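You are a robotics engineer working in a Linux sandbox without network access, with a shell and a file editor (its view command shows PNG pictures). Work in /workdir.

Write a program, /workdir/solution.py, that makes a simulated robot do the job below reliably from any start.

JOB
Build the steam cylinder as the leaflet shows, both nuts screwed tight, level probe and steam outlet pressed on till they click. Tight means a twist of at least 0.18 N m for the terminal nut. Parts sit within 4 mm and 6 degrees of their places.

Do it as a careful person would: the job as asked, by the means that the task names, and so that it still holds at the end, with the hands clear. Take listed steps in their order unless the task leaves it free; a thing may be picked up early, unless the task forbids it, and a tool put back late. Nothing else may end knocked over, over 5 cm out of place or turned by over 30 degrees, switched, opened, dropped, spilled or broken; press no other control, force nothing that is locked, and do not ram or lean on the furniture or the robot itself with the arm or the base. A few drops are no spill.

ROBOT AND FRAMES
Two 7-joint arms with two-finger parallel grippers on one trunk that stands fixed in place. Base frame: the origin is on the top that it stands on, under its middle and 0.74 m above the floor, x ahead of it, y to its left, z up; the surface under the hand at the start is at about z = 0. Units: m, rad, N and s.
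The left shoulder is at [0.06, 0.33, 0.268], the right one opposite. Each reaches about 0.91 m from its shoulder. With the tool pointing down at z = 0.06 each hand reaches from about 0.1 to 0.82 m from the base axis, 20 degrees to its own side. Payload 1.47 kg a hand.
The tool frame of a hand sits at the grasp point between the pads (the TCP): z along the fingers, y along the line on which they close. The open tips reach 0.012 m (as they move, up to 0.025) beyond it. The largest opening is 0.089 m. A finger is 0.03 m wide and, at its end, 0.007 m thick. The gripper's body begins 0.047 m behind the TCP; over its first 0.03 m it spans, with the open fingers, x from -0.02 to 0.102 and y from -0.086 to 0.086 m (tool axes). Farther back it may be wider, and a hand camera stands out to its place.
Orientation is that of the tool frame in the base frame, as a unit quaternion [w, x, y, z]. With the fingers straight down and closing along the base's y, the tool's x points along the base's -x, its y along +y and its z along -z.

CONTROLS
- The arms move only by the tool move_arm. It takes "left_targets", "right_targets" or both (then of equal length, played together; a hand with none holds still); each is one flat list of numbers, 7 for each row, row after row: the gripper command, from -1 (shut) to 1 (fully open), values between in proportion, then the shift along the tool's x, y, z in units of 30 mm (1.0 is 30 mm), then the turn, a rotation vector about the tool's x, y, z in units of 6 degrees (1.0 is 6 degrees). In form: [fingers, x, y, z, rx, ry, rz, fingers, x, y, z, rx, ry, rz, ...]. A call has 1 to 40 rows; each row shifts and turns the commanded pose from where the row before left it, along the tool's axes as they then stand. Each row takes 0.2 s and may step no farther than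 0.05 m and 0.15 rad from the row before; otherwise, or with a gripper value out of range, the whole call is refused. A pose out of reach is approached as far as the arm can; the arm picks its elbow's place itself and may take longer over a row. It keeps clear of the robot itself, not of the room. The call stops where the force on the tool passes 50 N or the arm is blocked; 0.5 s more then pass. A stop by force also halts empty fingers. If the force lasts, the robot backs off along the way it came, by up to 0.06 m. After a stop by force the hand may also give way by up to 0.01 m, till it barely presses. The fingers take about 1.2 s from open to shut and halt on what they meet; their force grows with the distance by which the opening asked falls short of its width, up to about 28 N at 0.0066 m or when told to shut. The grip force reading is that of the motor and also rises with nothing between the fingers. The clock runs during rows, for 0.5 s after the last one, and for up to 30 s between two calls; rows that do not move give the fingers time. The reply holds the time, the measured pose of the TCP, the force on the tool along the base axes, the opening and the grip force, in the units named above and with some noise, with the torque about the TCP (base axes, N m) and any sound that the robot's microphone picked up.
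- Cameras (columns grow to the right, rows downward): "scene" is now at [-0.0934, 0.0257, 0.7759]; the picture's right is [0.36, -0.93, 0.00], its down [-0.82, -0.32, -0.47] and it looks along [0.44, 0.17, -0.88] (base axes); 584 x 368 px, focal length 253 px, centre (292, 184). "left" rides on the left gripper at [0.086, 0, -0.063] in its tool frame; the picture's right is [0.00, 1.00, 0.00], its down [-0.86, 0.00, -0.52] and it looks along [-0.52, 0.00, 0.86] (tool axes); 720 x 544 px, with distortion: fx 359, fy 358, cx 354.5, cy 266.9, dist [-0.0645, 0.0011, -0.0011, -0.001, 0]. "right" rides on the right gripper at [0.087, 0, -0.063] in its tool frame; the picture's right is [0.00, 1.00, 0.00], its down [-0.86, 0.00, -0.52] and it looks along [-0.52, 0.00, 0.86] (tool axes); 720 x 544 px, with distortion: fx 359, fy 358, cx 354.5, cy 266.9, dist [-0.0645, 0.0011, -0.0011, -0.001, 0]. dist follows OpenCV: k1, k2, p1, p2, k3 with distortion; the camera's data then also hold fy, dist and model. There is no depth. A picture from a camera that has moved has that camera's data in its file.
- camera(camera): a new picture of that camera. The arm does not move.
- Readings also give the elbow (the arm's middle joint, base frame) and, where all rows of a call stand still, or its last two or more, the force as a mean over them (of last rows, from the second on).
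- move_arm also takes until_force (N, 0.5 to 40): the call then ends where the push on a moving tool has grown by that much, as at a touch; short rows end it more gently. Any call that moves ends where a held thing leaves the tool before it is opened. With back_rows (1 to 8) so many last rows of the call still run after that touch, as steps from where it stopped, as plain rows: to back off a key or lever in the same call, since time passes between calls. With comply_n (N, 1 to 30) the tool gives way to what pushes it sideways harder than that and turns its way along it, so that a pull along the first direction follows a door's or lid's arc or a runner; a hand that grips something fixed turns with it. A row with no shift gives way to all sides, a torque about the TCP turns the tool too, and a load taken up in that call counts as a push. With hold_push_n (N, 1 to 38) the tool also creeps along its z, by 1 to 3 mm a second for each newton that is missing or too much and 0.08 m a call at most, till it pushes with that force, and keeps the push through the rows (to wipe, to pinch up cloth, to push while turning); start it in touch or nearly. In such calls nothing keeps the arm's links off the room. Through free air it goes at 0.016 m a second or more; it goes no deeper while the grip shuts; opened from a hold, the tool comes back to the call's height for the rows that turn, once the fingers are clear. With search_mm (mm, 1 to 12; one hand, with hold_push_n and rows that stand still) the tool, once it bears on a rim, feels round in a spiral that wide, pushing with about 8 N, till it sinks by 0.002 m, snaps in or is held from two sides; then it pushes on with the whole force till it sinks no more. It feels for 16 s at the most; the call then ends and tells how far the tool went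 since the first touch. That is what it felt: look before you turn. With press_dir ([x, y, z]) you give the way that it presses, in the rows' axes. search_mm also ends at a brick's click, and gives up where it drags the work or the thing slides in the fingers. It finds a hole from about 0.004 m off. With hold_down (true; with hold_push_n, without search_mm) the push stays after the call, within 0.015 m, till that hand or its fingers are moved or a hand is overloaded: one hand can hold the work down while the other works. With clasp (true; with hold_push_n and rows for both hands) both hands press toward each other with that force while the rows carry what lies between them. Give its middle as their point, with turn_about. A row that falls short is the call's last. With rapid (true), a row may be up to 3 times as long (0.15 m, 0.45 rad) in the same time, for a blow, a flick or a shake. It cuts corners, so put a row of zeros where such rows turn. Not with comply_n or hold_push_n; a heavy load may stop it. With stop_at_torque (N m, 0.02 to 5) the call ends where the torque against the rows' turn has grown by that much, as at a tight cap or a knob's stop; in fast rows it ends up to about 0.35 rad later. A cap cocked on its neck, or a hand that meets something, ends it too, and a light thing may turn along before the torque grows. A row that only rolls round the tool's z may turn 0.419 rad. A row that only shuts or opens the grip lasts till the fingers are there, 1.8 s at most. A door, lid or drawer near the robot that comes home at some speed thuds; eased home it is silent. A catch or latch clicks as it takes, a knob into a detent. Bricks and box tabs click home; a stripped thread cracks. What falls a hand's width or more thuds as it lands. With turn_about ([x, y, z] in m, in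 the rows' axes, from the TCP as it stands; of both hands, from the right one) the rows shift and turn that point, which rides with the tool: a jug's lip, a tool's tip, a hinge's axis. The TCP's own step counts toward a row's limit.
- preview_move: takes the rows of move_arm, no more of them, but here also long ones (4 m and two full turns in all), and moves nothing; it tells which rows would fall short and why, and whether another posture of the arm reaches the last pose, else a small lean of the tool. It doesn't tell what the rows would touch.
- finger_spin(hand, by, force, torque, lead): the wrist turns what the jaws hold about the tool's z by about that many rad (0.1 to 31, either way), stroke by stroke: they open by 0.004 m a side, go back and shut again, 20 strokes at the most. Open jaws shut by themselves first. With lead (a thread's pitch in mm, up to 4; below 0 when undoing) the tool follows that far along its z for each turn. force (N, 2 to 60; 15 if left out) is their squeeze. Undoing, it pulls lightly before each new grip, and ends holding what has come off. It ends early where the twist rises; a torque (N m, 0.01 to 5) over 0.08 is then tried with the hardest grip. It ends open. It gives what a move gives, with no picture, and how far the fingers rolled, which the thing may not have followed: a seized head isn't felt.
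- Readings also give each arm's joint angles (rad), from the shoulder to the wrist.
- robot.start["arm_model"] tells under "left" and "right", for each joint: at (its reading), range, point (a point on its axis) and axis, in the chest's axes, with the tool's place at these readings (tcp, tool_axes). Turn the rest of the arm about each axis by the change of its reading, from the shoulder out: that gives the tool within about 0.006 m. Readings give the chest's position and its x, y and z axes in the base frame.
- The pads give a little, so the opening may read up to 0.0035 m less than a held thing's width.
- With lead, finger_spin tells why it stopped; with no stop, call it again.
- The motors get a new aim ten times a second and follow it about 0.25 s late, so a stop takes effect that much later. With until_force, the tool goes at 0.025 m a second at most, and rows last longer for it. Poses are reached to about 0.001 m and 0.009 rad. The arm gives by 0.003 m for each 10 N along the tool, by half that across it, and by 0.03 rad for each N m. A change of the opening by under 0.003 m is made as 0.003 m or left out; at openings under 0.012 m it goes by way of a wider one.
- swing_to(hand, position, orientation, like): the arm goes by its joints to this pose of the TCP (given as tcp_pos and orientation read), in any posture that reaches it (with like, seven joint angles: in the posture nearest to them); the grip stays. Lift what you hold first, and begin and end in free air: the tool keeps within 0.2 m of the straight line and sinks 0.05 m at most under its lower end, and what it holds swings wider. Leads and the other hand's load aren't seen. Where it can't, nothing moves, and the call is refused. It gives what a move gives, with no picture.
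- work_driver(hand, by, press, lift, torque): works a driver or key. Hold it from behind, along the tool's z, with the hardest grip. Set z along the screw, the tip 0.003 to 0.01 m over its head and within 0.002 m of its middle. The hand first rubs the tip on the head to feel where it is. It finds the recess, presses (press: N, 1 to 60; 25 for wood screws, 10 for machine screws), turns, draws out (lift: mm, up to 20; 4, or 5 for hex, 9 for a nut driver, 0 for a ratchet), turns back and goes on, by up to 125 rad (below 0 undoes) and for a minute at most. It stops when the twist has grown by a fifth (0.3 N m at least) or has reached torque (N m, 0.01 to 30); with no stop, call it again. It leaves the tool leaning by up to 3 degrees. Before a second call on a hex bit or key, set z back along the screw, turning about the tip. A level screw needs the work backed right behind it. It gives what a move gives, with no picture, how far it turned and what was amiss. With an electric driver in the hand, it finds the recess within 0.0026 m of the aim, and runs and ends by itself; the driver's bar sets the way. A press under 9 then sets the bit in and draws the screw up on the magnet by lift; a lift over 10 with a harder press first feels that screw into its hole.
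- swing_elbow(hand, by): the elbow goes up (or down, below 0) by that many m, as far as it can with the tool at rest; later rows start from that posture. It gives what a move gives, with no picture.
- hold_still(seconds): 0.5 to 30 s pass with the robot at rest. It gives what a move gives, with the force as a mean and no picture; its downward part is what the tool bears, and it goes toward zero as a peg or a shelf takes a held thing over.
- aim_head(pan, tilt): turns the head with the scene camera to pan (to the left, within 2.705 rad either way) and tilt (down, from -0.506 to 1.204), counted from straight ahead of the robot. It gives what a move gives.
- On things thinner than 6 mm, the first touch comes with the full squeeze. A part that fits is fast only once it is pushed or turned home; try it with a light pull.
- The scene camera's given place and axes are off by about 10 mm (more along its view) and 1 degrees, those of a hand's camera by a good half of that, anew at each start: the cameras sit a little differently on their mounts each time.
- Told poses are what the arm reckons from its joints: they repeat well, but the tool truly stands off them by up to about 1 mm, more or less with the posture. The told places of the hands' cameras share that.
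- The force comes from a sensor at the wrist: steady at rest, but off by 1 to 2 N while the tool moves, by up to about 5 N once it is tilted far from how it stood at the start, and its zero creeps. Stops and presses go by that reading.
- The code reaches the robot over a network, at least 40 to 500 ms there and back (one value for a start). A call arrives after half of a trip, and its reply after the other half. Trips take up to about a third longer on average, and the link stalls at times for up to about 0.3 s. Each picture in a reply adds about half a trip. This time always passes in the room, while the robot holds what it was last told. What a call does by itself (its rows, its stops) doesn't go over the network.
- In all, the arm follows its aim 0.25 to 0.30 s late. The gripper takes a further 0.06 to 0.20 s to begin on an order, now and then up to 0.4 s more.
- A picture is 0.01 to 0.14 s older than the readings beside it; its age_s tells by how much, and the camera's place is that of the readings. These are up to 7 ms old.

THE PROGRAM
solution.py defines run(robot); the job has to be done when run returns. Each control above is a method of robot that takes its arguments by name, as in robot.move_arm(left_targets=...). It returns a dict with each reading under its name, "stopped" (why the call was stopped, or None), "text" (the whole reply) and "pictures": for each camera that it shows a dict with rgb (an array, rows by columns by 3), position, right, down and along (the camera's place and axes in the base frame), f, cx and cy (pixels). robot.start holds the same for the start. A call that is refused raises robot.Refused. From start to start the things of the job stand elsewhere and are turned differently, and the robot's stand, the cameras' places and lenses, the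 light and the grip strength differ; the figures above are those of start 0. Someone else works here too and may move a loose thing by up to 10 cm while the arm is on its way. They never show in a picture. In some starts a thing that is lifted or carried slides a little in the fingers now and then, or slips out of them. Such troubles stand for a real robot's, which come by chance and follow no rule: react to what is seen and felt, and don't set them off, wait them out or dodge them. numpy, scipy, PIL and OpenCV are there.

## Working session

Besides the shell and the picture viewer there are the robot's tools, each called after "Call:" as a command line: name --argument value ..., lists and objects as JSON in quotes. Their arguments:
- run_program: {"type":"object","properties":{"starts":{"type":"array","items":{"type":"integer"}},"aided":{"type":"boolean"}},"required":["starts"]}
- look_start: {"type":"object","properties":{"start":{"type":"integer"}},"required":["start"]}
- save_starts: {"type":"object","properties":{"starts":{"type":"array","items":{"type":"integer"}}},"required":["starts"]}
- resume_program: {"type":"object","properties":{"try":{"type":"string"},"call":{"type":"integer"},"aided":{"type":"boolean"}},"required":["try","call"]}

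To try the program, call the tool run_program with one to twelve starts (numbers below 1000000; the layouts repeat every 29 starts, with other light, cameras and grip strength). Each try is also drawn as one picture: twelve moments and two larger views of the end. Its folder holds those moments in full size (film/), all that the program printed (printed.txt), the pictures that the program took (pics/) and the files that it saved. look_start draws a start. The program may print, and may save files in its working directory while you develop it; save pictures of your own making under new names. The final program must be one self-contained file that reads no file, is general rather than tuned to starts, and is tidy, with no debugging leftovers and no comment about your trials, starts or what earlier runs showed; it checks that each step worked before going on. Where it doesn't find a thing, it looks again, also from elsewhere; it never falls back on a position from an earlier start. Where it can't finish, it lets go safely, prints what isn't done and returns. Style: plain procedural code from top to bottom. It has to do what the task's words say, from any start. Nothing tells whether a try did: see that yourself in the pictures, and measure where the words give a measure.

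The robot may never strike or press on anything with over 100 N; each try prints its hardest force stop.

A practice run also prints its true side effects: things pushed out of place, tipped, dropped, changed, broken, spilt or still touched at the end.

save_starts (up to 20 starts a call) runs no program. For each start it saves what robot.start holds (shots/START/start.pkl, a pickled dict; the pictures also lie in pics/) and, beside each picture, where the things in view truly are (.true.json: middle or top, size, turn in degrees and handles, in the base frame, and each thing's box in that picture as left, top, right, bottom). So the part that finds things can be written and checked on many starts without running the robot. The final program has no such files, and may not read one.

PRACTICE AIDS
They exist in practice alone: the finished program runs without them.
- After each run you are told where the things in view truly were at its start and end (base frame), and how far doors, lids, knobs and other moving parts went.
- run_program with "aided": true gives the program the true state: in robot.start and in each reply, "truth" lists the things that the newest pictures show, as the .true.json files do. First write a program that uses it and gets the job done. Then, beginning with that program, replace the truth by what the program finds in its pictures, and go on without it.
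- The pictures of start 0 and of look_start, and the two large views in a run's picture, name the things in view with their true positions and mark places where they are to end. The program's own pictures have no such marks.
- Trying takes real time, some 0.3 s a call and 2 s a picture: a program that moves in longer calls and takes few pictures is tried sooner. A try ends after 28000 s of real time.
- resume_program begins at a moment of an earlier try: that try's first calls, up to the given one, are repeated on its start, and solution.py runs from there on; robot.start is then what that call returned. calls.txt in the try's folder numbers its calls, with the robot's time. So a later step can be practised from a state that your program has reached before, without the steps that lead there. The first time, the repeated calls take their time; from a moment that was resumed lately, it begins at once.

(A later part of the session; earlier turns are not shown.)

```bash
cd /workdir; cat src/g_plan.py src/h_move.py
```

```text
# ---------------------------------------------------------------- planning grasps

def site(z, width, depth, rank=0, y=0, turned=(0, 0, 0)):
    """A place for the pads, in mm: they close along its y and the tips pass it by up to depth. Rank 0 is best."""
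    return {"frame": shift(0, y / 1000, z / 1000) @ turn(np.radians(turned)), "width": width / 1000,
            "depth": depth / 1000, "rank": rank}


ENDWAYS = (90, 0, 0)
SITES = {
    "strainer": [site(99, 12.8, 10), site(70, 30.2, 12, 2)],
    "electrode": [site(145, 5.7, 20, turned=(0, 0, 90)), site(145, 5.7, 20, 2)],
    "bar": [site(5, 26, 3.5, turned=(0, 0, 90))] + [site(8, 26, 5, 1, y, (0, 0, 90)) for y in (-47, 47)],
    "gasket": [site(2.5, 8.4, 2, 0, y) for y in (71.4, -71.4)],
    "lid": [site(16, 24, 8, turned=(0, 0, angle)) for angle in range(0, 360, 15)],
    "washer": [site(2.4, 24, 4.5)],
    "nut": [site(9, 25.6, 5), site(6, 25.6, 5, 1), site(12.5, 25.6, 5, 1), site(7, 14, 7, 3, turned=ENDWAYS)],
    "probe": [site(46, 16, 8), site(18, 4.8, 6, 3), site(28, 55.8, 6, 4, turned=ENDWAYS)],
    "outlet": [site(36, 22.8, 9), site(10, 33.6, 9, 1), site(23, 45.8, 9, 3, turned=ENDWAYS)],
}
TURNS = np.array([about_z(angle) for angle in range(0, 360, 15)])
LEANS = (0, -15, -30, 15, 25, 33, -45, -68)
MOST_SLOPE = 0.28  # of the line on which the fingers close

# The tilts in which a part is laid down to be gripped anew, the one nearest to its seat first; and where.
STAGES = {"strainer": (0, 90), "electrode": (94,), "nut": (0, 90, 180), "probe": (90,), "outlet": (101, 0, 180)}
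SPOTS = [(0.09, -0.36), (0.04, -0.36), (0.12, -0.33), (-0.125, -0.27), (-0.125, -0.2), (0.05, 0.14), (0.05, 0.22),
         (-0.125, -0.12), (0.12, -0.11), (0.05, 0.29), (-0.06, 0.28)]

# Round the board: table, leaflet, wall, what stands beyond its two ends, and the room under the shell's rim.
SURROUNDINGS = [box(-600, 600, -900, 900, -50, 0), box(385, 500, -900, 900, 0, 900), box(185, 400, -40, 900, 0, 60),
                box(215, 400, -40, 900, 0, 130), box(250, 400, -40, 900, 0, 270),
                box(-170, 170, -900, -440, 0, 78), box(-170, 170, -900, -475, 0, 150), box(-200, 200, 440, 900, 0, 60),
                tube(81, 12, 133, hole=74)]
TRUNK = [tube(55, 0, 800), tube(65, 0, 340, x=60, y=330), tube(65, 0, 340, x=60, y=-330)]
ROOMY, TIGHT, GROUND_GAP = 0.004, 0.001, 0.0012
TRAVEL_LEVEL, OVER_STUDS = 0.26, 0.205
OUT_OF_REACH = []  # hand and pose of the grasps that the robot could not take


def shape(solids, pose=np.eye(4)):
    """Solids prepared for clearance checks."""
    return {"solids": solids, "points": apply(pose, surface(solids, 0.005)), "back": inverse(pose),
            "centres": np.array([solid["centre"] for solid in solids]), "sizes": np.array([solid["size"] for solid in solids])}


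@lru_cache(maxsize=None)
def hand_shape(opening, closing_to=None):
    return shape(fingers(opening, closing_to) + HAND_BODY)


@lru_cache(maxsize=None)
def part_shape(kind):
    return shape(SOLIDS[kind])


def room_without(part):
    """The obstacles while this part is handled."""
    return [shape(*body) for body in bodies(part) + [(SURROUNDINGS, SCENE["board"]), (TRUNK, np.eye(4))]]


def keeps_off(points, body, margin):
    """Whether all the points stay margin away from the body."""
    local = apply(body["back"], points)
    near = (body["centres"] + body["sizes"] + margin > local.min(axis=0)) & (body["centres"] - body["sizes"] - margin < local.max(axis=0))
    return all(distance_to(body["solids"][k], local).min() >= margin for k in np.flatnonzero(near.all(axis=1)))


def is_clear(body, pose, room, margin):
    """Whether the body stays margin away from what is beside it and GROUND_GAP above what is under it."""
    pose = shift(z=max(margin - GROUND_GAP, 0)) @ pose
    points, back = apply(pose, body["points"]), inverse(pose)
    return (all(keeps_off(points, other, margin) for other in room)
            and all(keeps_off(apply(back, other["points"]), body, margin) for other in room))


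def lean_of(tool):
    return np.degrees(np.arctan2(-tool[..., 2, 0], -tool[..., 2, 2]))


def outward_heading(hand, point):
    return heading(point[:2] - ROBOT["arms"][hand]["point"][0][:2])


def strain(hand, tool):
    """How awkward a pose is: the arm folded or stretched, the wrist rolled far, the hand leaning."""
    distance = np.linalg.norm(tool[:2, 3] - ROBOT["arms"][hand]["point"][0][:2])
    roll = wrapped(heading(tool[:3, 1]) + 90 - outward_heading(hand, tool[:3, 3]))
    return 4 * abs(distance - 0.4) + abs(roll) / 360 + abs(lean_of(tool)) / 12 + 8 * abs(tool[2, 1])


def raised(tool, points, level):
    """The tool's pose, lifted until none of the points that ride with it is below level."""
    return shift(z=max(0, level - apply(tool, points)[:, 2].min())) @ tool


def in_reach(hand, tool, points, room):
    """Whether the arm can come down to this pose with its forearm clear of the room."""
    model, joints = ROBOT["arms"][hand], posture(hand, tool)
    if joints is None or posture(hand, raised(shift(z=0.09) @ tool, points, OVER_STUDS)) is None:
        return False
    if any(hand == refused[0] and is_near(tool, refused[1], 0.05, 12) for refused in OUT_OF_REACH):
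        return False
    if np.linalg.norm(tool[:2, 3] - ROBOT["arms"][other_hand(hand)]["point"][0][:2]) < 0.19:
        return False
    links = arm_chain(model, joints)
    forearm = np.linspace(apply(links[5], model["point"][5]), apply(links[3], model["point"][3]), 10)[:8]
    return all(keeps_off(forearm, other, 0.052) for other in room)


def turned_copies(kind, pose):
    """The poses in which the part looks just the same."""
    if kind not in SYMMETRY:
        pose = shift(*pose[:3, 3]) @ about_z(heading(pose[:3, 2])) @ about_y(tilt(pose))
    return pose @ TURNS[::SYMMETRY.get(kind, 15) // 15]


def fingerprint(pose):
    return (pose.round(4) + 0).tobytes()


def pad_points(place, lean, headroom):
    """Where on the pad the site may lie so that the pad's lower corner stays off the ground: across and depth."""
    sine, cosine = np.sin(np.radians(lean)), np.cos(np.radians(lean))
    options = [(across, min(place["depth"], (headroom - GROUND_GAP - 0.0003 - 0.015 * abs(sine) + across * sine) / cosine))
               for across in np.array([0, 4, -4, 8, -8, 11, -11]) / 1000]
    options = [(across, depth) for across, depth in options if depth >= (min(place["depth"], 0.005) if lean else 0)]
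    options = options[:1] + [option for option in options[1:] if abs(option[0]) == 0.008]
    return options + [(across, depth / 2) for across, depth in options if not lean]


def grasps(kind, pose):
    """All ways to take the part, best first. Each has the tool's pose and the grip: the part in the tool's frame."""
    found, tried = [], set()
    bottom = apply(pose, part_shape(kind)["points"])[:, 2].min()
    levels = sorted(levels_near(middle(kind, pose)), key=lambda level: abs(level - bottom))[:2]
    for place, copy in product(SITES[kind], turned_copies(kind, pose)):
        frame = copy @ place["frame"]
        pitch = np.degrees(np.arctan2(-frame[2, 0], frame[2, 2]))
        facing = frame @ about_y(-pitch)
        if abs(frame[2, 1]) > MOST_SLOPE or fingerprint(facing) in tried:
            continue
        tried.add(fingerprint(facing))
        height = frame[2, 3] - abs(frame[2, 1]) * (place["width"] / 2 + 0.012)
        for lean in LEANS:
            for across, depth in {pad for level in levels for pad in pad_points(place, lean, height - level)}:
                pad = shift(across, 0, finger_reach(place["width"]) - depth)
                hold = pad @ about_y(lean - 180)
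                tool, grip = facing @ inverse(hold), hold @ about_y(pitch) @ inverse(place["frame"])
                cost = place["rank"] + 150 * (place["depth"] - depth) + 150 * abs(across)
                found += [{"kind": kind, "hand": hand, "tool": tool, "grip": grip, "width": place["width"], "pad": pad,
                           "cost": cost + strain(hand, tool)} for hand in HANDS]
    return sorted(found, key=lambda grasp: grasp["cost"])


def load_points(grasp):
    """Points of the hand and of the part that it holds, in the tool's frame."""
    return np.vstack([hand_shape(grasp["width"])["points"], apply(grasp["grip"], part_shape(grasp["kind"])["points"])])


def opening_for(grasp, margin):
    return grasp["width"] + 3 * margin + 0.002


def can_take(grasp, room, margin):
    return (is_clear(hand_shape(opening_for(grasp, margin), grasp["width"]), grasp["tool"], room, margin)
            and is_clear(hand_shape(grasp["width"] + 0.002), inverse(grasp["grip"]), [part_shape(grasp["kind"])], 0.0002)
            and in_reach(grasp["hand"], grasp["tool"], load_points(grasp), room))


def is_flimsy(grasp):
    """Whether only a corner of the pads holds a nut; that is good for turning it over on the spot, but not for carrying it."""
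    return grasp["kind"] == "nut" and lean_of(grasp["tool"]) < -50


def goal_at(kind, pose, lowest_lean, highest_lean):
    return {"pose": pose, "copies": turned_copies(kind, pose), "leans": (lowest_lean, highest_lean)}


def placements(grasp, goal, room):
    """Poses of the tool that bring the part to the goal and leave the hand room to open, best first."""
    opened = hand_shape(grasp["width"] + 0.007, grasp["width"])
    tools = goal["copies"] @ inverse(grasp["grip"])
    tools = tools[(abs(tools[:, 2, 1]) < MOST_SLOPE) & (lean_of(tools) > goal["leans"][0]) & (lean_of(tools) < goal["leans"][1])]
    if is_flimsy(grasp):
        tools = [tool for tool in tools if is_near(tool, grasp["tool"], 0.06, 95)]
    for margin, low in product((ROOMY, 0.0005), sorted(tools, key=lambda tool: strain(grasp["hand"], tool))):
        tool = raised(low, opened["points"], BOARD_TOP + GROUND_GAP + 0.0003)
        if (tool[2, 3] - low[2, 3] < 0.009 and is_clear(opened, tool, room, margin)
                and in_reach(grasp["hand"], tool, load_points(grasp), room)):
            yield tool


def transfers(kind, pose, goals, room, margins):
    """Each grasp that can bring the part from this pose to one of the goals, with that goal."""
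    reached = {}
    for margin, grasp in product(margins, grasps(kind, pose)):
        key = (grasp["hand"], fingerprint(grasp["grip"]), is_flimsy(grasp) and fingerprint(grasp["tool"]))
        if key not in reached:
            reached[key] = next((goal for goal in goals if next(placements(grasp, goal, room), None) is not None), None)
        if reached[key] and (margin >= ROOMY or lean_of(grasp["tool"]) > -40) and can_take(grasp, room, margin):
            yield dict(grasp, opening=opening_for(grasp, margin)), reached[key]


def free_spots(kind, part_tilt, room):
    """Goals on the board where the part can be laid down in this tilt."""
    headings = (0, 90) if kind == "bar" else (0,) if part_tilt % 180 == 0 else (45, 75, 100)
    for spot, angle in product(SPOTS, headings):
        pose = resting(kind, apply(SCENE["board"], [*spot, 0]), BOARD_TOP, part_tilt, angle)
        if is_clear(part_shape(kind), shift(z=0.002) @ pose, room, 0.012):
            yield goal_at(kind, pose, -46, 46)


def plans(part, seat):
    """Grasps with their goals: the seat if that can be done at once, else a spot from which to go on."""
    kind, room = part["kind"], room_without(part)
    yield from transfers(kind, part["pose"], [seat], room, (ROOMY, TIGHT))
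    known = [seat]
    for part_tilt in STAGES.get(kind, (0,)):
        onward = list(known)
        spots = (spot for spot in free_spots(kind, part_tilt, room) if np.linalg.norm((spot["pose"] - part["pose"])[:3, 3]) > 0.01
                 and any(transfers(kind, spot["pose"], onward, room, (0.006,))))
        while some := list(islice(spots, 3)):
            yield from transfers(kind, part["pose"], some, room, (ROOMY, TIGHT))
            known += some


# ---------------------------------------------------------------- getting about

PARKING = {"left": hand_pose((0.3, 0.55, 0.33), 180), "right": hand_pose((0.3, -0.52, 0.33), 180)}
HELD = {}  # the grasp by which a hand holds a part


def riding(hand):
    """Points of the hand and of what it holds, in the tool's frame."""
    return load_points(HELD[hand]) if hand in HELD else hand_shape(0.018)["points"]


def has_hold(hand, grasp):
    return abs(reading(hand, "gripper_width") - grasp["width"]) < 0.0035


def check_hold(hand):
    if hand in HELD and not has_hold(hand, HELD[hand]):
        raise Trouble("the %s has slipped" % HELD[hand]["kind"])


def creep(hand, goal, force=8, step=0.005):
    """Moves slowly and stops at a touch. True if the way was free."""
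    stopped = move(hand, goal, step, until_force=force)["stopped"]
    check_hold(hand)
    return not stopped


def glide(hand, goal, force=8):
    """Moves slowly along a way that should be free."""
    if not creep(hand, goal, force):
        raise Trouble("the %s hand met something on its way" % hand)


def whole_room():
    """The obstacles for brisk moves. They include the room over the cylinder, where a part may just have been set."""
    return room_without(None) + [shape([tube(62, 133, 1000 * OVER_STUDS)], SCENE["shell"])]


def is_free(hand, pose, room, margin):
    """Whether the hand, with its load or at any opening, stays margin away from the room and twice that above it."""
    pose = shift(z=-2 * margin) @ pose
    if hand not in HELD:
        return is_clear(hand_shape(FULL_OPENING, 0), pose, room, margin)
    return (is_clear(hand_shape(HELD[hand]["width"]), pose, room, margin)
            and is_clear(part_shape(HELD[hand]["kind"]), pose @ HELD[hand]["grip"], room, margin))


def hover_over(hand, tool):
    """The lowest pose straight above this one from which the way up is free."""
    room, hover = whole_room(), raised(tool, riding(hand), TRAVEL_LEVEL)
    for height in np.arange(0, hover[2, 3] - tool[2, 3], 0.015)[::-1]:
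        if not is_free(hand, shift(z=height) @ tool, room, 0.012):
            break
        hover = shift(z=height) @ tool
    return hover


def tops(hand, tool):
    """Poses at travelling height: straight above this one, then drawn in towards the shoulder."""
    inward = unit(ROBOT["arms"][hand]["point"][0][:2] - tool[:2, 3])
    return [shift(*(distance * inward)) @ raised(tool, riding(hand), TRAVEL_LEVEL) for distance in (0, 0.06, 0.12)]


def is_at(hand, goal):
    return is_near(AIM[hand], goal, 0.0005, 0.1)


def go_straight(hand, goal):
    """Moves briskly to goal if the straight way is free and in reach. True if the hand is there."""
    if not is_at(hand, goal):
        room = whole_room()
        if not (all(is_free(hand, pose, room, 0.006) for pose in poses_between(AIM[hand], goal, 0.02)[1:-1]) and reachable(hand, goal)):
            return False
        move(hand, goal)
        check_hold(hand)
    return True


def keeps_posture(hand, goal):
    """Whether all joints turn smoothly on the straight way to goal."""
    joints = [reading(hand, "joint angles")] + [posture(hand, pose) for pose in poses_between(AIM[hand], goal, 0.03)]
    return all(angles is not None for angles in joints) and abs(np.diff(joints, axis=0)).max() < 0.5


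def travel(hand, goal):
    """Swings to goal, in two legs if it is too far for one. True if the hand is there."""
    back = (AIM[hand] - goal)[:3, 3]
    halfway = raised(shift(*(back / 2)) @ goal, riding(hand), TRAVEL_LEVEL)
    arrived = swing(hand, goal) or (np.linalg.norm(back) > 0.4 and swing(hand, halfway) and swing(hand, goal))
    check_hold(hand)
    return arrived


def rise(hand):
    """Rises slowly while things are near."""
    hover = hover_over(hand, AIM[hand])
    if not is_at(hand, hover):
        glide(hand, hover, 15)


def lift_clear(hand):
    """Rises until the hand and its load are above everything on the board."""
    rise(hand)
    if not any(go_straight(hand, top) for top in tops(hand, AIM[hand])):
        raise Trouble("the %s hand cannot rise" % hand)


def park(hand):
    if not is_at(hand, PARKING[hand]):
        lift_clear(hand)
        if not travel(hand, PARKING[hand]):
            raise Trouble("the %s hand cannot get out of the way" % hand)


def approach(hand, goal, opening):
    """Brings the hand to goal from above, with this opening. False if the arm cannot get there."""
    park(other_hand(hand))
    rise(hand)
    hover = hover_over(hand, goal)
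    if not (np.linalg.norm((AIM[hand] - goal)[:2, 3]) < 0.09 and keeps_posture(hand, hover) and go_straight(hand, hover)):
        lift_clear(hand)
        if not any(travel(hand, top) and go_straight(hand, hover) for top in tops(hand, goal)):
            return False
    if opening != OPENING[hand]:
        jaws(hand, opening)
    if not is_at(hand, goal):
        if not reachable(hand, goal):
            return False
        glide(hand, goal)
    return True


# ---------------------------------------------------------------- looking round

CAMERA = (0.086, 0, -0.063)  # in the tool's frame
OVERVIEW_LINES = {"left": (0.26, 0.12), "right": (-0.22, -0.04)}
OVERVIEWS = ((0.36, 0, -20), (0.28, 180, -10), (0.4, 90, -10))  # x, yaw and lean of the hand, one for each round
SEARCH_ORDER = ("electrode", "strainer", "lid", "gasket", "bar", "outlet", "probe", "washer", "nut")


def views_from(hand, tools):
    return [look(hand) for tool in tools if approach(hand, tool, FULL_OPENING)]


def overview(hand, x, yaw, lean):
    return views_from(hand, [hand_pose((x, y, 0.31), yaw, lean) for y in OVERVIEW_LINES[hand]])


def views_round_shell(hand):
    place = SCENE["shell"][:2, 3]
    return views_from(hand, [hand_pose((*place, 0.28), outward_heading(hand, place) + roll) for roll in (45, 135, 225, 315)])


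def get_bearings():
    """Finds the shell and the board, and measures how both cameras sit. Gives the views of the board."""
    BUILT[:] = [dict(solid) for solid in SOLIDS["shell"]]
    for viewpoint in OVERVIEWS:
        views = []
        for hand in HANDS:
            far_views = overview(hand, *viewpoint)
            MOUNT[hand] = np.eye(4)
            if not views:
                _, SCENE["shell"] = find_shell(far_views)
            round_views = views_round_shell(hand)
            if len(round_views) < 3 or calibrate(hand, round_views, far_views) < SURE:
                break
            views += far_views
        else:
            return views
    raise Trouble("the cylinder shell was not found")


def close_views(point, without=None):
    """Two views of the point from near by and from different sides, as far as the arms allow."""
    room, views = room_without(without), []
    options = [(hand, hand_pose(point, yaw, lean) @ shift(z=-distance), distance)
               for hand, yaw, lean, distance in product(HANDS, range(0, 360, 45), (0, -20), (0.12, 0.2, 0.28))]
    for hand, tool, _ in sorted(options, key=lambda option: strain(*option[:2]) + 15 * option[2]):
        if views and (hand != views[0]["hand"] or tool[:3, 1] @ views[0]["tool"][:3, 1] > 0.2):
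            continue
        hidden = any(hidden_by(solid, apply(inverse(pose), [point + 0.006 * UP]), apply(inverse(pose) @ tool, CAMERA))[0]
                     for solids, pose in bodies(without) for solid in solids)
        opened = hand_shape(FULL_OPENING)
        if not hidden and is_clear(opened, shift(z=-0.02) @ tool, room, 0.012) and in_reach(hand, tool, opened["points"], room):
            views += views_from(hand, [tool])
            if len(views) == 2:
                break
    return views


def inspect(part):
    """Looks closely at a part and notes how it lies. False if it is not there."""
    point = middle(part["kind"], part["pose"])
    score, pose = identify(close_views(point, part), part["kind"], point, 0.014, part)
    if score > PLAUSIBLE:
        gap = support_gap(part["kind"], pose)
        part["pose"] = shift(z=-gap * (abs(gap) < 0.003)) @ pose
    return score > PLAUSIBLE


def is_new(part):
    """Whether the part lies neither where a known one does nor on one of the cylinder's seats."""
    known = [middle(other["kind"], other["pose"]) for other in LOOSE] + [apply(SCENE["shell"], np.array(step[1:4]) / 1000) for step in STEPS]
    return np.linalg.norm((known - middle(part["kind"], part["pose"]))[:, :2], axis=1).min() > 0.014


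def note_parts(views, kind, count, urgent):
    """Notes up to count parts of this kind; it looks closely at those that are doubtful or urgent."""
    for score, pose in leads(views, kind, count):
        part = {"kind": kind, "pose": pose}
        if is_new(part) and ((score > SURE and not urgent) or inspect(part)) and is_new(part):
            LOOSE.append(part)
            count -= 1
            if not count:
                break


def take_stock(kinds, views=None):
    """Finds where these parts lie, looking again from elsewhere for any that is missing."""
    LOOSE.clear()
    for viewpoint in OVERVIEWS:
        views = views or [view for hand in HANDS for view in overview(hand, *viewpoint)]
        for kind in SEARCH_ORDER:
            if missing := kinds.count(kind) - sum(part["kind"] == kind for part in LOOSE):
                note_parts(views, kind, missing, kind == kinds[0])
        if len(LOOSE) == len(kinds):
            break
        views = None


def review_cylinder(views, others):
    """Measures anew where the cylinder stands."""
    _, SCENE["shell"] = refine(views, BUILT, SCENE["shell"], (1, 1, 0.5, 0.01, 0.01, 0.5), others, SCENE["shell"])


def review_pins(views, others):
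    """Measures anew how the pins in the cylinder lean."""
    for pin in BUILT:
        if pin["name"] in PINS and not pin.get("held"):
            rest = [solid for solid in BUILT if solid is not pin]
            score, pose = follow(views, [pin], SCENE["shell"], 0.006, (1, 1, 0.01, 0.01, 0.01, 0.01), others + [(rest, SCENE["shell"])])
            if score > PLAUSIBLE:
                pin["centre"] = apply(inverse(SCENE["shell"]) @ pose, pin["centre"])
```

```bash
cd /workdir; cat src/i_handle.py src/j_build.py; cat devk.py devinj.py off.py ed.py loader.py
```

```text
# ---------------------------------------------------------------- handling a part

def come_down_on(part, grasp):
    """Brings the open fingers round the part, after a last look. False if the arm cannot get there."""
    hand, kind = grasp["hand"], part["kind"]
    if not approach(hand, shift(z=0.045) @ grasp["tool"], grasp["opening"]) or not reachable(hand, grasp["tool"]):
        OUT_OF_REACH.append((hand, grasp["tool"]))
        return False
    score, pose = follow([look(hand)], SOLIDS[kind], part["pose"], 0.005, (1.5, 1.5, 0.01, 0.01, 0.01, 0.01), bodies(part))
    if score < 0.6 * PLAUSIBLE:
        raise Trouble("the %s is no longer where it was" % kind)
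    grasp["tool"] = pose @ inverse(part["pose"]) @ grasp["tool"]
    creep(hand, shift(z=-0.0007) @ grasp["tool"], 4, 0.004)
    if AIM[hand][2, 3] > grasp["tool"][2, 3] + 0.003:
        raise Trouble("the fingers met something on their way to the %s" % kind)
    return True


def pick(part, grasp):
    """Takes the part. False if the arm cannot get there."""
    hand = grasp["hand"]
    if not come_down_on(part, grasp):
        return False
    jaws(hand, 0)
    if not has_hold(hand, grasp):
        jaws(hand, grasp["opening"])
        raise Trouble("the fingers missed the %s" % part["kind"])
    across, _, along = apply(inverse(tool_pose(hand)), grasp["tool"][:3, 3])
    HELD[hand] = dict(grasp, planned=grasp["grip"], grip=shift(across, 0, along) @ grasp["grip"])
    LOOSE[:] = [other for other in LOOSE if other is not part]
    return True


def measure_grip(view, grasp):
    """How the part sits in the fingers; it may have slid down. An electrode, seen edge on, does not show how far."""
    solids, others = SOLIDS[grasp["kind"]], bodies()
    pad = view["tool"] @ grasp["pad"]
    level_pad = pad @ about_y(lean_of(pad))
    slides, spread = ((0,), 0.01) if grasp["kind"] == "electrode" else (np.arange(0, 0.016, 0.003), 1)
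    fits = []
    for slide in slides:
        pose = shift(z=-slide) @ view["tool"] @ grasp["planned"]
        _, pose = scan([view], solids, pose, 0.0015, others, level_pad[:3, 1:3].T * [[1], [spread]])
        score, pose = refine([view], solids, pose, (0.002, 0.4, spread, 0.3, 0.002, 1.5), others, level_pad)
        fits.append((score - 4 * slide, pose))
    score, pose = best(fits)
    return inverse(view["tool"]) @ pose if score > PLAUSIBLE else grasp["planned"]


def present(hand, goal, height):
    """Brings the held part this high above the goal. Gives the view from there and the tool's pose at the goal."""
    grasp = HELD[hand]
    for tool in islice(placements(dict(grasp, grip=grasp["planned"]), goal, room_without(None)), 8):
        if approach(hand, shift(z=height) @ tool, 0) and reachable(hand, tool):
            view = look(hand)
            grasp["grip"] = measure_grip(view, grasp)
            return view, tool @ grasp["planned"] @ inverse(grasp["grip"])
    raise Trouble("the %s cannot be brought to its place in this grip" % grasp["kind"])


def release(hand):
    jaws(hand, HELD.pop(hand)["width"] + 0.007)
    rise(hand)


def lay_down(hand, spot):
    """Lays the held part on the board. Gives it as a loose part."""
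    _, tool = present(hand, spot, 0.03)
    glide(hand, shift(z=0.015) @ tool)
    creep(hand, shift(z=-0.002) @ tool, 3, 0.002)
    part = {"kind": HELD[hand]["kind"], "pose": spot["pose"]}
    LOOSE.insert(0, part)
    release(hand)
    return part


def let_go():
    """Puts back whatever is still between the fingers, and lifts the hands clear."""
    for hand, grasp in list(HELD.items()):
        with suppress(Trouble):
            grasp["width"] = jaws(hand, 0)
            if grasp["width"] > 0.002 and approach(hand, shift(z=0.06) @ grasp["tool"], 0):
                creep(hand, shift(z=-0.002) @ grasp["tool"], 4, 0.003)
        release(hand)
    for hand in HANDS:
        lift_clear(hand)


# ---------------------------------------------------------------- the steps of the leaflet

def place_of(step):
    """The part's pose in the cylinder's frame."""
    return shift(*np.array(step[1:4]) / 1000) @ about_z(step[4])


def seat_of(step):
    """The goal at which the part is let go."""
    lean = 36 if step[0] in ("electrode", "probe", "outlet") else 8
    return goal_at(step[0], SCENE["shell"] @ shift(z=LET_GO.get(step[0], 0)) @ place_of(step), -lean, lean)


def gates(step):
    """Where the part's bottom has to be when it meets each of its guides, in the base frame."""
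    reach = 0.06 if step[0] in ("bar", "lid") else 0.01
    for name in GUIDES[step[0]]:
        guides = [solid for solid in BUILT if solid["name"] == name
                  and np.linalg.norm((solid["centre"] - place_of(step)[:3, 3])[:2]) < reach]
        yield apply(SCENE["shell"], [*np.mean([solid["centre"][:2] for solid in guides], axis=0), top_of(guides[0])])


def sink(hand, gate, level):
    """Lowers the tool from a gate's level to this one, feeling for the way in where the part catches. True if it gets in."""
    def lower():
        creep(hand, shift(z=min(0, level - 0.002 - AIM[hand][2, 3])) @ AIM[hand], 7, 0.003)
        return tool_pose(hand)[2, 3]

    if lower() < level + 0.0025:
        return True
    move(hand, AIM[hand], hold_push_n=8, search_mm=4, press_dir=(AIM[hand][:3, :3].T @ -UP).tolist())
    return lower() < max(gate - 0.0075, level + 0.003)


def thread_in(hand, gate_tools, seated_tool):
    """Lowers the held part past each of its guides in turn. True if it reaches its seat."""
    creep(hand, shift(z=0.005) @ gate_tools[0], 4)
    settle(hand, gate_tools[0], HELD[hand]["grip"][:3, 3])
    for above, below in zip(gate_tools, gate_tools[1:]):
        if not (sink(hand, above[2, 3], below[2, 3] + 0.006) and creep(hand, shift(*(below - above)[:2, 3]) @ AIM[hand], 10)):
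            return False
    return sink(hand, gate_tools[-1][2, 3], seated_tool[2, 3])


def insert(hand, step):
    """Lowers the held part into its seat and lets it go."""
    for _ in range(3):
        seat, before = seat_of(step), SCENE["shell"]
        view, tool = present(hand, seat, next(gates(step))[2] - seat["pose"][2, 3] + HOVER.get(step[0], 0.022))
        grip = HELD[hand]["grip"]
        review_cylinder([view], [(SOLIDS[step[0]], view["tool"] @ grip)])
        tool = SCENE["shell"] @ inverse(before) @ tool
        if thread_in(hand, [shift(*(gate - (tool @ grip)[:3, 3])) @ tool for gate in gates(step)], tool):
            release(hand)
            return
        glide(hand, shift(z=view["tool"][2, 3] - AIM[hand][2, 3]) @ AIM[hand], 15)
    raise Trouble("the %s does not go into its place" % step[0])


def find_seated(step):
    """Looks for the step's part in its place, home or not. Gives its pose, or None."""
    kind, home = step[0], SCENE["shell"] @ place_of(step)
    views, others = close_views(np.r_[home[:2, 3], 0.19]), bodies()
    if not views:
        return None
    fits = [follow(views, SOLIDS[kind], shift(z=height) @ home, 0.005, (1.5, 1.5, 1.5, 2, 2, 2), others)
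            for height in np.arange(0, LET_GO.get(kind, 0) + 0.002, 0.003)]
    score, pose = best(by_colour(views, kind, fit, others) for fit in fits)
    others = [(SOLIDS[kind], pose)] if score > PLAUSIBLE else []
    review_cylinder(views, others)
    review_pins(views, others)
    return pose if score > PLAUSIBLE else None


def is_home(step, pose):
    """Whether no point of the part stands much above its place."""
    points = part_shape(step[0])["points"]
    return pose is not None and (apply(pose, points) - apply(place_of(step), points))[:, 2].max() < 0.0045


def note_built(step, pose):
    """Adds the part to the cylinder. Its pins stand where they were measured, until the lid holds them."""
    for pin in BUILT:
        if step[0] == "lid" and pin["name"] in PINS:
            pin.update(centre=np.r_[np.round(pin["centre"][:2] / 0.05) * 0.05, pin["centre"][2]], held=True)
    for solid in SOLIDS[step[0]]:
        built = dict(placed(solid, place_of(step)), edges=solid["round"])
        if solid["name"] in PINS:
            built["centre"][:2] = apply(inverse(SCENE["shell"]) @ pose, solid["centre"])[:2]
        BUILT.append(built)


def tighten(pose):
    """Runs the nut down its stud until it takes the torque."""
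    nut, room = {"kind": "nut", "pose": shift(*pose[:3, 3])}, room_without(None)
    grip_point = pose[:3, 3] + (finger_reach(NUT_WIDTH) + 0.001) * UP
    options = [(hand, hand_pose(grip_point, outward_heading(hand, pose[:3, 3]) + roll - 180)) for hand in HANDS for roll in (75, 105)]
    for hand, tool in sorted(options, key=lambda option: strain(*option)):
        grasp = {"hand": hand, "tool": tool, "opening": NUT_WIDTH + 0.014}
        if in_reach(hand, tool, riding(hand), room) and come_down_on(nut, grasp):
            break
    else:
        raise Trouble("no hand can turn the nut")
    start, turned = AIM[hand], 0
    for _ in range(5):
        reply = call("finger_spin", hand=hand, by=15, force=15, torque=TIGHT_TORQUE, lead=1000 * PITCH)
        AIM[hand], OPENING[hand] = tool_pose(hand), reading(hand, "gripper_width")
        turned += reply["fingers rolled"]
        if reply["stopped"]:
            break
        move(hand, shift(z=-min(turned * PITCH / (2 * np.pi), LET_GO["nut"])) @ start)
    jaws(hand, grasp["opening"])
    lift_clear(hand)
    if "torque" not in (reply["stopped"] or ""):
        raise Trouble("the nut did not get tight")


def press_home(kind, pose):
    """Presses on the part's top with the shut fingers until it clicks."""
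    room, top = room_without(None), apply(pose, UP * max(map(top_of, SOLIDS[kind])))
    options = [(hand, hand_pose(top + finger_reach(0) * UP, yaw)) for hand in HANDS for yaw in range(0, 360, 45)]
    for hand, tool in sorted(options, key=lambda option: strain(*option)):
        if in_reach(hand, tool, riding(hand), room) and approach(hand, shift(z=0.03) @ tool, 0):
            break
    else:
        raise Trouble("no hand can press the %s" % kind)
    glide(hand, shift(z=0.008) @ tool)
    settle(hand, tool)
    free, force = np.array(reading(hand, "wrist_force")), np.zeros(3)
    creep(hand, shift(z=-0.04) @ AIM[hand], 4, 0.002)
    for _ in range(40):
        stopped = move(hand, shift(*(0.00015 * force[:2]), -0.0025) @ AIM[hand], stop_at_torque=5)["stopped"]
        force = reading(hand, "wrist_force") - free
        if CLICKS or stopped or force[2] > 46:
            break
    move(hand, shift(z=0.02) @ tool_pose(hand), 0.005)
    lift_clear(hand)
    if not CLICKS:
        raise Trouble("the %s did not click" % kind)


def in_cylinder(part):
    return np.linalg.norm((part["pose"] - SCENE["shell"])[:2, 3]) < 0.08


def bring_to_seat(step):
    """Takes a part of the step's kind to its seat, laying it down on the way where it needs another grip."""
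    kind = step[0]
    part = min((part for part in LOOSE if part["kind"] == kind), key=lambda part: (not in_cylinder(part), tilt(part["pose"])), default=None)
    for _ in range(6):
        if part is None or not (in_cylinder(part) or inspect(part)):
            raise Trouble("the %s was not found" % kind)
        seat = seat_of(step)
        grasp, goal = next((plan for plan in islice(plans(part, seat), 15) if pick(part, plan[0])), (None, None))
        if goal is seat:
            insert(grasp["hand"], step)
            return
        if goal is None:
            break
        part = lay_down(grasp["hand"], goal)
    raise Trouble("no way was found to grip the %s" % kind)


def do_step(index, after_trouble):
    """Does one step of the leaflet. After trouble, it first finds out how things now stand."""
    step, kind, pose = STEPS[index], STEPS[index][0], None
    if after_trouble:
        let_go()
        pose = find_seated(step)
        take_stock([later[0] for later in STEPS[index + (pose is not None):]])
        if pose is not None and kind not in ("nut", "probe", "outlet") and not is_home(step, pose):
            LOOSE.append({"kind": kind, "pose": pose})
            pose = None
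    if pose is None:
        CLICKS.clear()
        bring_to_seat(step)
        pose = find_seated(step)
    if pose is not None and kind == "nut":
        tighten(pose)
        pose = find_seated(step)
    if pose is not None and kind in ("probe", "outlet") and not (CLICKS and is_home(step, pose)):
        CLICKS.clear()
        press_home(kind, pose)
        pose = find_seated(step)
    if not is_home(step, pose):
        raise Trouble("the %s does not sit in its place" % kind)
    note_built(step, pose)


def run(robot):
    connect(robot)
    done, setbacks = 0, 0
    try:
        take_stock([step[0] for step in STEPS], get_bearings())
        while done < len(STEPS):
            try:
                do_step(done, setbacks > 0)
                done, setbacks = done + 1, 0
            except Trouble as trouble:
                setbacks += 1
                if setbacks > 7:
                    raise
                print("Trying again:", trouble)
    except Trouble as trouble:
        print("Stopped:", trouble)
        with suppress(Trouble):
            let_go()
    for hand in HANDS:
        with suppress(Trouble):
            park(hand)
    print("Not done: " + ", ".join(step[0] for step in STEPS[done:]) if STEPS[done:] else "The steam cylinder is built.")
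# dev logging wrapped round the solution's functions
import pickle, builtins, time, traceback
def log(*a): builtins.print(*a,file=open('log.txt','a'))
def r1(v,k=1000): return np.round(np.array(v)*k,1).tolist()
def now(): return '%6.1f %4.0f #%d'%(ROBOT['now']['time_s'],time.process_time(),NCALL[0])
PRESS=[]; NCALL=[0]; TRUTH={}; NPIC=[0]
HH={'strainer':108,'electrode':160,'bar':10,'gasket':5,'lid':24,'washer':5,'nut':14,'probe':56,'outlet':46}
def compare(kind,pose):
    c=apply(pose,[0,0,HH[kind]/2000]); ts=[t for t in TRUTH.get('last',[]) if kind in t['name']]
    o='%s %s t%.1f h%.0f'%(kind,r1(c),tilt(pose),heading(pose[:3,2] if 20<tilt(pose)<160 else pose[:3,0]))
    if not ts: return o
    t=min(ts,key=lambda t:np.linalg.norm(c-t['centre']))
    return o+' ERR %s true t%d y%d'%(r1(c-t['centre']),t['tilt'],t['yaw'])
def wrap(name,after=None,before=None):
    f=globals()[name]
    def g(*a,**k):
        if before: before(*a,**k)
        r=f(*a,**k)
        if after: after(r,*a,**k)
        return r
    globals()[name]=g
def a_call(r,control,**k):
    NCALL[0]+=1
    if r.get('truth') and r.get('pictures'): TRUTH['last']=r['truth']
    h=k.get('hand') or k.get('camera') or ('left' if 'left_targets' in k else 'right')
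    t=[l for l in r['text'].split('\n') if l.strip() and not l.startswith(('left_','right_','chest','head','time_s','left joints','right joints'))]
    t=' | '.join(t).replace('the force on the tool changed by as much as was asked; the commanded pose now lies on the row\'s line, as far along as the tool got','TOUCH')
    if control=='camera': builtins.print(now(),'camera',h,file=open('calls.log','a')); return
    line=(now(),control[:5],h[0],{a:b for a,b in k.items() if a in('until_force','hold_push_n','search_mm')} or '','p',r1(r[h+'_tcp_pos']),'y%.0f l%.0f'%(heading(tool_pose(h)[:3,1])-90,lean_of(tool_pose(h))),'q',np.round(np.degrees(r[h+'_joint angles'])).astype(int).tolist(),'F',r[h+'_wrist_force'],'w',r[h+'_gripper_width'],t[:300])
    builtins.print(*line,file=open('calls.log','a'))
    if 'stop_at_torque' in k: PRESS[:]=PRESS[-1:]+[r[h+'_wrist_force']]; t+=' before %s'%PRESS[0]; line+=(PRESS[0],)
    if 'left the tool' in t and PICKT[1]: log(now(),'  DROP',PICKT[1]['kind'],'%.1f s after pick at'%(r['time_s']-PICKT[0]),r1(PICKT[1]['tool'][:3,3]),'now',r1(r[h+'_tcp_pos']),control,'thud' in t); return
    if 'hold_push_n' in k or 'heard' in t or control=='finger_spin' or (r['stopped'] and 'TOUCH' not in t): log('   ',*line)
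wrap('call',a_call)
def a_look(v,hand):
    v['n']=NPIC[0]=NPIC[0]+1
    if SAVE: pickle.dump(dict(pic=v['lens'],hand=hand,tool=v['tool'],w=v['opening'],truth=TRUTH.get('last'),state=(MOUNT,WHITE,SCENE,BUILT,LOOSE,HELD)),open('v%03d.pkl'%v['n'],'wb'))
wrap('look',a_look)
def vs(views): return 'v'+','.join(str(v['n']) for v in views)
wrap('calibrate',lambda r,h,a,b:log(now(),'cal',h,'%.2f'%r,r1(SCENE['shell'][:3,3]),'%.1f'%heading(SCENE['shell'][:3,0]),r1(MOUNT[h][:3,3])))
wrap('take_stock',lambda r,k,v=None:log(now(),'stock',len(LOOSE),'of',len(k),' '.join('%s%s t%.0f'%(p['kind'][0],np.round(middle(p['kind'],p['pose'])[:2]*1000).astype(int).tolist(),tilt(p['pose'])) for p in LOOSE)))
LEAD=[0]
leads0=leads
def leads(v,k,c):
    for i,(s,p) in enumerate(leads0(v,k,c)):
        if s<SURE or i>=c: log(now(),'  lead',i,vs(v),'%.2f'%s,compare(k,p))
        yield s,p
wrap('identify',lambda r,v,k,*a:len(a)<3 or log(now(),'  identify',vs(v),'%.2f'%r[0],compare(k,r[1]) if r[1] is not None else None))
def kind_of(solids): return next((k for k in HH if SOLIDS[k] is solids),None)
INSEAT=[0]
wrap('find_seated',lambda r,s:(INSEAT.__setitem__(0,0),log(now(),'  seated',SEAT[-1][0] if SEAT else None,'%.2f'%max([0]+[x[1] for x in SEAT]),None if r is None else 'dz %.1f '%((r-place_of(s))[2,3]*1000)+compare(s[0],r))),lambda s:(INSEAT.__setitem__(0,1),SEAT.clear()))
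SEAT=[]
wrap('by_colour',lambda r,v,*a:INSEAT[0] and SEAT.append((vs(v),r[0])))
wrap('follow',lambda r,v,s,p,*a:kind_of(s) and not INSEAT[0] and log(now(),'  follow',vs(v),'%.2f'%r[0],'d',r1(middle(kind_of(s),r[1])-middle(kind_of(s),p)),compare(kind_of(s),r[1])))
wrap('come_down_on',lambda r,p,g:r or log(now(),'  UNREACHABLE'),lambda p,g:log(now(),'  grasp',g['hand'],'y%.0f l%.0f'%(heading(g['tool'][:3,1])-90,lean_of(g['tool'])),r1(g['tool'][:3,3]),'w',g.get('width'),'open %.4f'%g['opening'],'pad',r1(g['pad'][:3,3]) if 'pad' in g else ''))
BEST=[]
wrap('refine',lambda r,*a:BEST.append(round(r[0],2)))
def a_grip(r,v,g):
    d=inverse(g['pad'])@r@inverse(g['planned'])@g['pad']
    log(now(),'  grip',vs([v]),max(BEST),'d',r1(d[:3,3]),r1(turn_vector(d),57.3),'w',v['opening'],compare(g['kind'],v['tool']@r),'PRIOR',compare(g['kind'],v['tool']@g['grip']).split('ERR')[-1].split('true')[0])
wrap('measure_grip',a_grip,lambda *a:BEST.clear())
wrap('review_cylinder',lambda r,v,o:log(now(),'  review',vs(v),r1(SCENE['shell'][:3,3]),'%.1f'%heading(SCENE['shell'][:3,0]),' '.join(s['name'][0]+str(r1(s['centre'][:2])) for s in BUILT if s['name'] in PINS and not s.get('held')),[t['centre'] for t in TRUTH.get('last',[]) if 'shell' in t['name']]))
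wrap('sink',lambda r,h,g,l:log(now(),'  sink',r,'dz %.1f'%((tool_pose(h)[2,3]-l)*1000),'F',reading(h,'wrist_force')))
wrap('lay_down',None,lambda h,s:log(now(),'  lay down at',r1(s['pose'][:3,3]),'t%.0f'%tilt(s['pose'])))
def b_step(i,again):
    step=STEPS[i]
    pickle.dump((MOUNT,WHITE,SCENE,BUILT,LOOSE,AIM,OPENING),open('state%02d.pkl'%STEPS.index(step),'wb')); log(now(),'STEP',STEPS.index(step),step[0])
wrap('do_step',None,b_step)
def reachable(hand, goal):
    t=ROBOT["robot"].preview_move(**rows_to(hand, goal, 0.04))["text"]
    if "every row is in reach" not in t: log(now(),'  PREVIEW',hand,r1(goal[:3,3]),'y%.0f l%.0f'%(heading(goal[:3,1])-90,lean_of(goal)),t[:300].replace('\n',' '))
    return "every row is in reach" in t
wrap('swing',lambda r,h,g:r or log(now(),'  NOSWING',h,r1(g[:3,3]),'y%.0f l%.0f'%(heading(g[:3,1])-90,lean_of(g))))
PICKT=[0,None]
wrap('pick',lambda r,p,g:PICKT.__setitem__(slice(0,2),[ROBOT['now']['time_s'],g]))
def print(*a): log(now(),'PRINT',*a); builtins.print(*a)
run0=run
def run(robot):
    try: run0(robot)
    except Exception: log(traceback.format_exc()); builtins.print('CRASH')
# practice only: drops each part once at a random point of its carry
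RNG=np.random.default_rng(int(abs(time.time()*1000))%100000)
INJ={'todo':False,'n':0}
present0=present
def present(hand,goal,height):
    g=HELD[hand]
    if INJ['todo'] and RNG.random()<(.55 if goal['leans'][1]==46 else 1):
        INJ['todo']=False; park(other_hand(hand)); mode=RNG.random()
        if mode<.08: glide(hand,shift(z=RNG.uniform(.02,.06))@AIM[hand],15)
        elif mode<.55:
            rise(hand); d=(tops(hand,AIM[hand])[0]-AIM[hand])[:3,3]*RNG.uniform(.1,1)
            if reachable(hand,shift(*d)@AIM[hand]): move(hand,shift(*d)@AIM[hand])
        else:
            lift_clear(hand); c=middle(g['kind'],AIM[hand]@g['grip']); d=(middle(g['kind'],goal['pose'])-c)[:2]*RNG.uniform(0,1)
            while g['kind'] in('strainer','electrode','bar') and np.linalg.norm(c[:2]+d-SCENE['shell'][:2,3])<.11 and np.linalg.norm(d)>.002: d*=.9
            if reachable(hand,shift(*d)@AIM[hand]): move(hand,shift(*d)@AIM[hand])
        log(now(),'  INJECT',g['kind'],r1(middle(g['kind'],AIM[hand]@g['grip'])))
        jaws(hand,g['width']+.006); jaws(hand,0); raise Trouble('injected')
    return present0(hand,goal,height)
def tighten(pose): pass
home0=is_home
def is_home(step,pose): return pose is not None and (step[0]=='nut' or home0(step,pose))
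def run(robot):
    connect(robot)
    take_stock([s[0] for s in STEPS],get_bearings()); failed=False
    for i,step in enumerate(STEPS):
        INJ['todo']=step[0] in KINDS
        for k in range(4):
            try:
                do_step(i,k>0 or failed); failed=False; log(now(),'RESULT',step[0],'ok',k); break
            except Trouble as t: log(now(),'PRINT',t)
            except Exception: log(traceback.format_exc()); failed=True; break
        else:
            failed=True; log(now(),'RESULT',step[0],'FAILED',[(t['centre'],t['tilt'],t['yaw']) for t in TRUTH['last'] if step[0] in t['name']])
            if step[0] in('strainer','electrode','lid'): note_built(step,SCENE['shell']@place_of(step))
KINDS=list(HH)
# offline harness
import pickle,glob,time,sys,os
for f in sorted(glob.glob('/workdir/src/*.py')): exec(compile(open(f).read(),f,'exec'))
np.set_printoptions(suppress=True,precision=2,linewidth=170)
def V(d,n):
    p=pickle.load(open('%s/%s.pkl'%(d,n),'rb')); v=make_view(p.get('hand','right'),p['pic'],p['tool'],p['w']); v['truth']=p['truth']; v['name']=n; return v
def T(d,name): return [t for t in pickle.load(open(d+'/all.pkl','rb')) if name in t['name']]
def mm(p): return (p[:3,3]*1000).round(1)
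def overlay(v,bodies,others=[],scale=3,pad=15,crop=True,size=None):
    P=[project(v,apply(inverse(camera_pose(v))@pose,outline(v,s,pose,others)[0])) for s,pose in bodies]; P=np.vstack(P)
    im=v['lens']['rgb'][:,:,::-1]; x0=y0=0
    if crop and len(P):
        x0,y0=np.maximum(P.min(0)-pad,0).astype(int); x1,y1=(P.max(0)+pad).astype(int); im=im[y0:y1,x0:x1]
    if size: scale=size/max(im.shape[:2])
    im=cv2.resize(im,None,fx=scale,fy=scale,interpolation=cv2.INTER_CUBIC)
    im=(255*(im/255.)**.75).astype(np.uint8)
    for u in P-[x0,y0]: cv2.circle(im,tuple(int(round(((k+.5)*scale-.5)*16)) for k in u),16,(255,0,255),-1,cv2.LINE_AA,4)
    return im
from mont import mont
DS=sorted(glob.glob('/workdir/runs/017_*'))
def fitdims(build,par,free,data,reaches=(3,2,2),sig=1.5):
    """data: list of [views,pose,spreads,others,(mount)]; per-item pose is refitted together with the dimensions"""
    par=dict(par); par0=dict(par)
    def pts(p,sp,eye):
        out=[edges_of(s,sp,eye) for s in build(p) if s['edges']]; return np.vstack([o[0] for o in out]),np.vstack([o[1] for o in out])
    for reach in reaches:
        A=np.eye(len(free))/sig**2*4; b=np.array([(par0[k]-par[k]) for k in free])/sig**2*4; scs=[]
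        for it in data:
            views,pose,spreads,others,mount=it; MOUNT.update(mount); solids=build(par)
            sc,pose=refine(views,solids,pose,spreads,others); it[1]=pose; scs.append(sc)
            sp6=np.r_[np.array(spreads[:3])/1000,np.radians(spreads[3:])]; fr=shift(*apply(pose,solids[0]['centre']))
            J=[];g=[];w=[]
            for v in views:
                cam=camera_pose(v); eye=apply(inverse(pose),cam[:3,3]); sp=4*np.linalg.norm(eye-solids[0]['centre'])/359
                P,D=pts(par,sp,eye); ok=in_sight(v,apply(pose,P),[(solids,pose)]+others); tc=inverse(cam)@pose
                u=project(v,apply(tc,P)); al=unit(project(v,apply(tc,P+1e-4*D))-u); n=np.c_[-al[:,1],al[:,0]]
                cols=[]
                for k in free:
                    for e in (1e-4,-1e-4):
                        Q=pts({**par,k:par[k]+e},sp,eye)[0]
                        if Q.shape==P.shape: break
                    cols.append(((project(v,apply(tc,Q))-u)*n).sum(1)/e)
                for way in np.eye(6): cols.append(((project(v,apply(inverse(cam)@fr@nudge(.01*way*sp6)@inverse(fr)@pose,P))-u)*n).sum(1)/.01)
                gap,tr=nearest_edges(v,u[ok],n[ok],reach); J.append(np.array(cols).T[ok]); g.append(gap); w.append(tr/(1+(gap/(.5*reach))**2))
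            J=np.vstack(J);g=np.concatenate(g);w=np.concatenate(w); H=(J.T*w)@J; r=(J.T*w)@g; k=len(free)
            Hi=np.linalg.inv(H[k:,k:]+np.eye(6)); A+=H[:k,:k]-H[:k,k:]@Hi@H[k:,:k]; b+=r[:k]-H[:k,k:]@Hi@r[k:]
        d=np.linalg.solve(A,b)
        for k,x in zip(free,d): par[k]+=x
    print('score %.2f'%np.mean(scs),{k:(round(float(par[k]),2),round(float(s),2)) for k,s in zip(free,np.sqrt(np.diag(np.linalg.inv(A))))})
    return par
def CAL(d): 
    c=pickle.load(open('cal.pkl','rb')); return {h:c[d,h] for h in HANDS}
HH={'strainer':108,'electrode':160,'bar':10,'gasket':5,'lid':24,'washer':5,'nut':14,'probe':56,'outlet':46}
def compare(kind,pose,truth):
    c=apply(pose,[0,0,HH[kind]/2000]); ts=[t for t in truth if kind in t['name']]
    if not ts: return '%s: no truth'%kind,0
    t=min(ts,key=lambda t:np.linalg.norm(c-t['centre'])); e=(c-t['centre'])*1000
    if t['tilt']>20 and t['tilt']<160: dy=wrapped(heading(pose[:3,2])-t['yaw']-90,180)
    elif kind in('lid','bar','electrode'): dy=wrapped(heading(pose[:3,0])-t['yaw']-(0 if kind=='electrode' else 90),360 if kind=='lid' else 180)
    else: dy=0
    bad=np.linalg.norm(e)>2.5 or abs(tilt(pose)-t['tilt'])>5 or abs(dy)>4
    return '%s e%s tilt %.0f/%d dyaw %.1f'%(kind,e.round(1).tolist(),tilt(pose),t['tilt'],dy),bad
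ALLK=['lid','gasket','bar','strainer','electrode','electrode','outlet','probe','washer','washer','nut','nut']
def STATE(d):
    m,w,sc,lo=pickle.load(open('/workdir/st%s.pkl'%d[-2:],'rb')); MOUNT.update(m); WHITE.update(w); SCENE.update(sc); BUILT[:]=SOLIDS['shell']; LOOSE[:]=lo
def W(d,n,state=True):
    """view n of a dev run, with the program's state at that time"""
    if not d.startswith('/') and not d.startswith('runs'): d=glob.glob('/workdir/runs/%s_start%s'%tuple(d.split('.')))[0]
    p=pickle.load(open('%s/v%03d.pkl'%(d,n),'rb')); v=make_view(p['hand'],p['pic'],p['tool'],p['w']); v['truth']=p['truth']; v['n']=n
    if state:
        m,w,sc,b,lo,he=p['state']; MOUNT.update(m); WHITE.update(w); SCENE.update(sc); BUILT[:]=b; LOOSE[:]=lo; HELD.clear(); HELD.update(he)
    return v
def label(im,t): cv2.putText(im,str(t),(3,14),0,.5,(0,255,255),1); return im
def sub(p,*pairs):
    p='/workdir/src/'+p if not p.startswith('/') else p
    s=open(p).read()
    for a,b in pairs:
        assert s.count(a)==1,(p,a,s.count(a))
        s=s.replace(a,b)
    open(p,'w').write(s)
def redef(p,name,new):
    """replaces a top level function"""
    import re
    p='/workdir/src/'+p; s=open(p).read()
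    i=s.index('def %s('%name); m=re.search(r'\n\n\n(?=\S)',s[i:]); j=i+m.start() if m else len(s)
    s=s[:i]+new.strip('\n')+s[j:] if new.strip() else s[:i].rstrip('\n')+s[j:]
    open(p,'w').write(s.rstrip('\n')+'\n')
import glob
SAVE=True
for f in sorted(glob.glob('/workdir/src/*.py'))+['/workdir/devk.py']: exec(compile(open(f).read(),f,'exec'))
```

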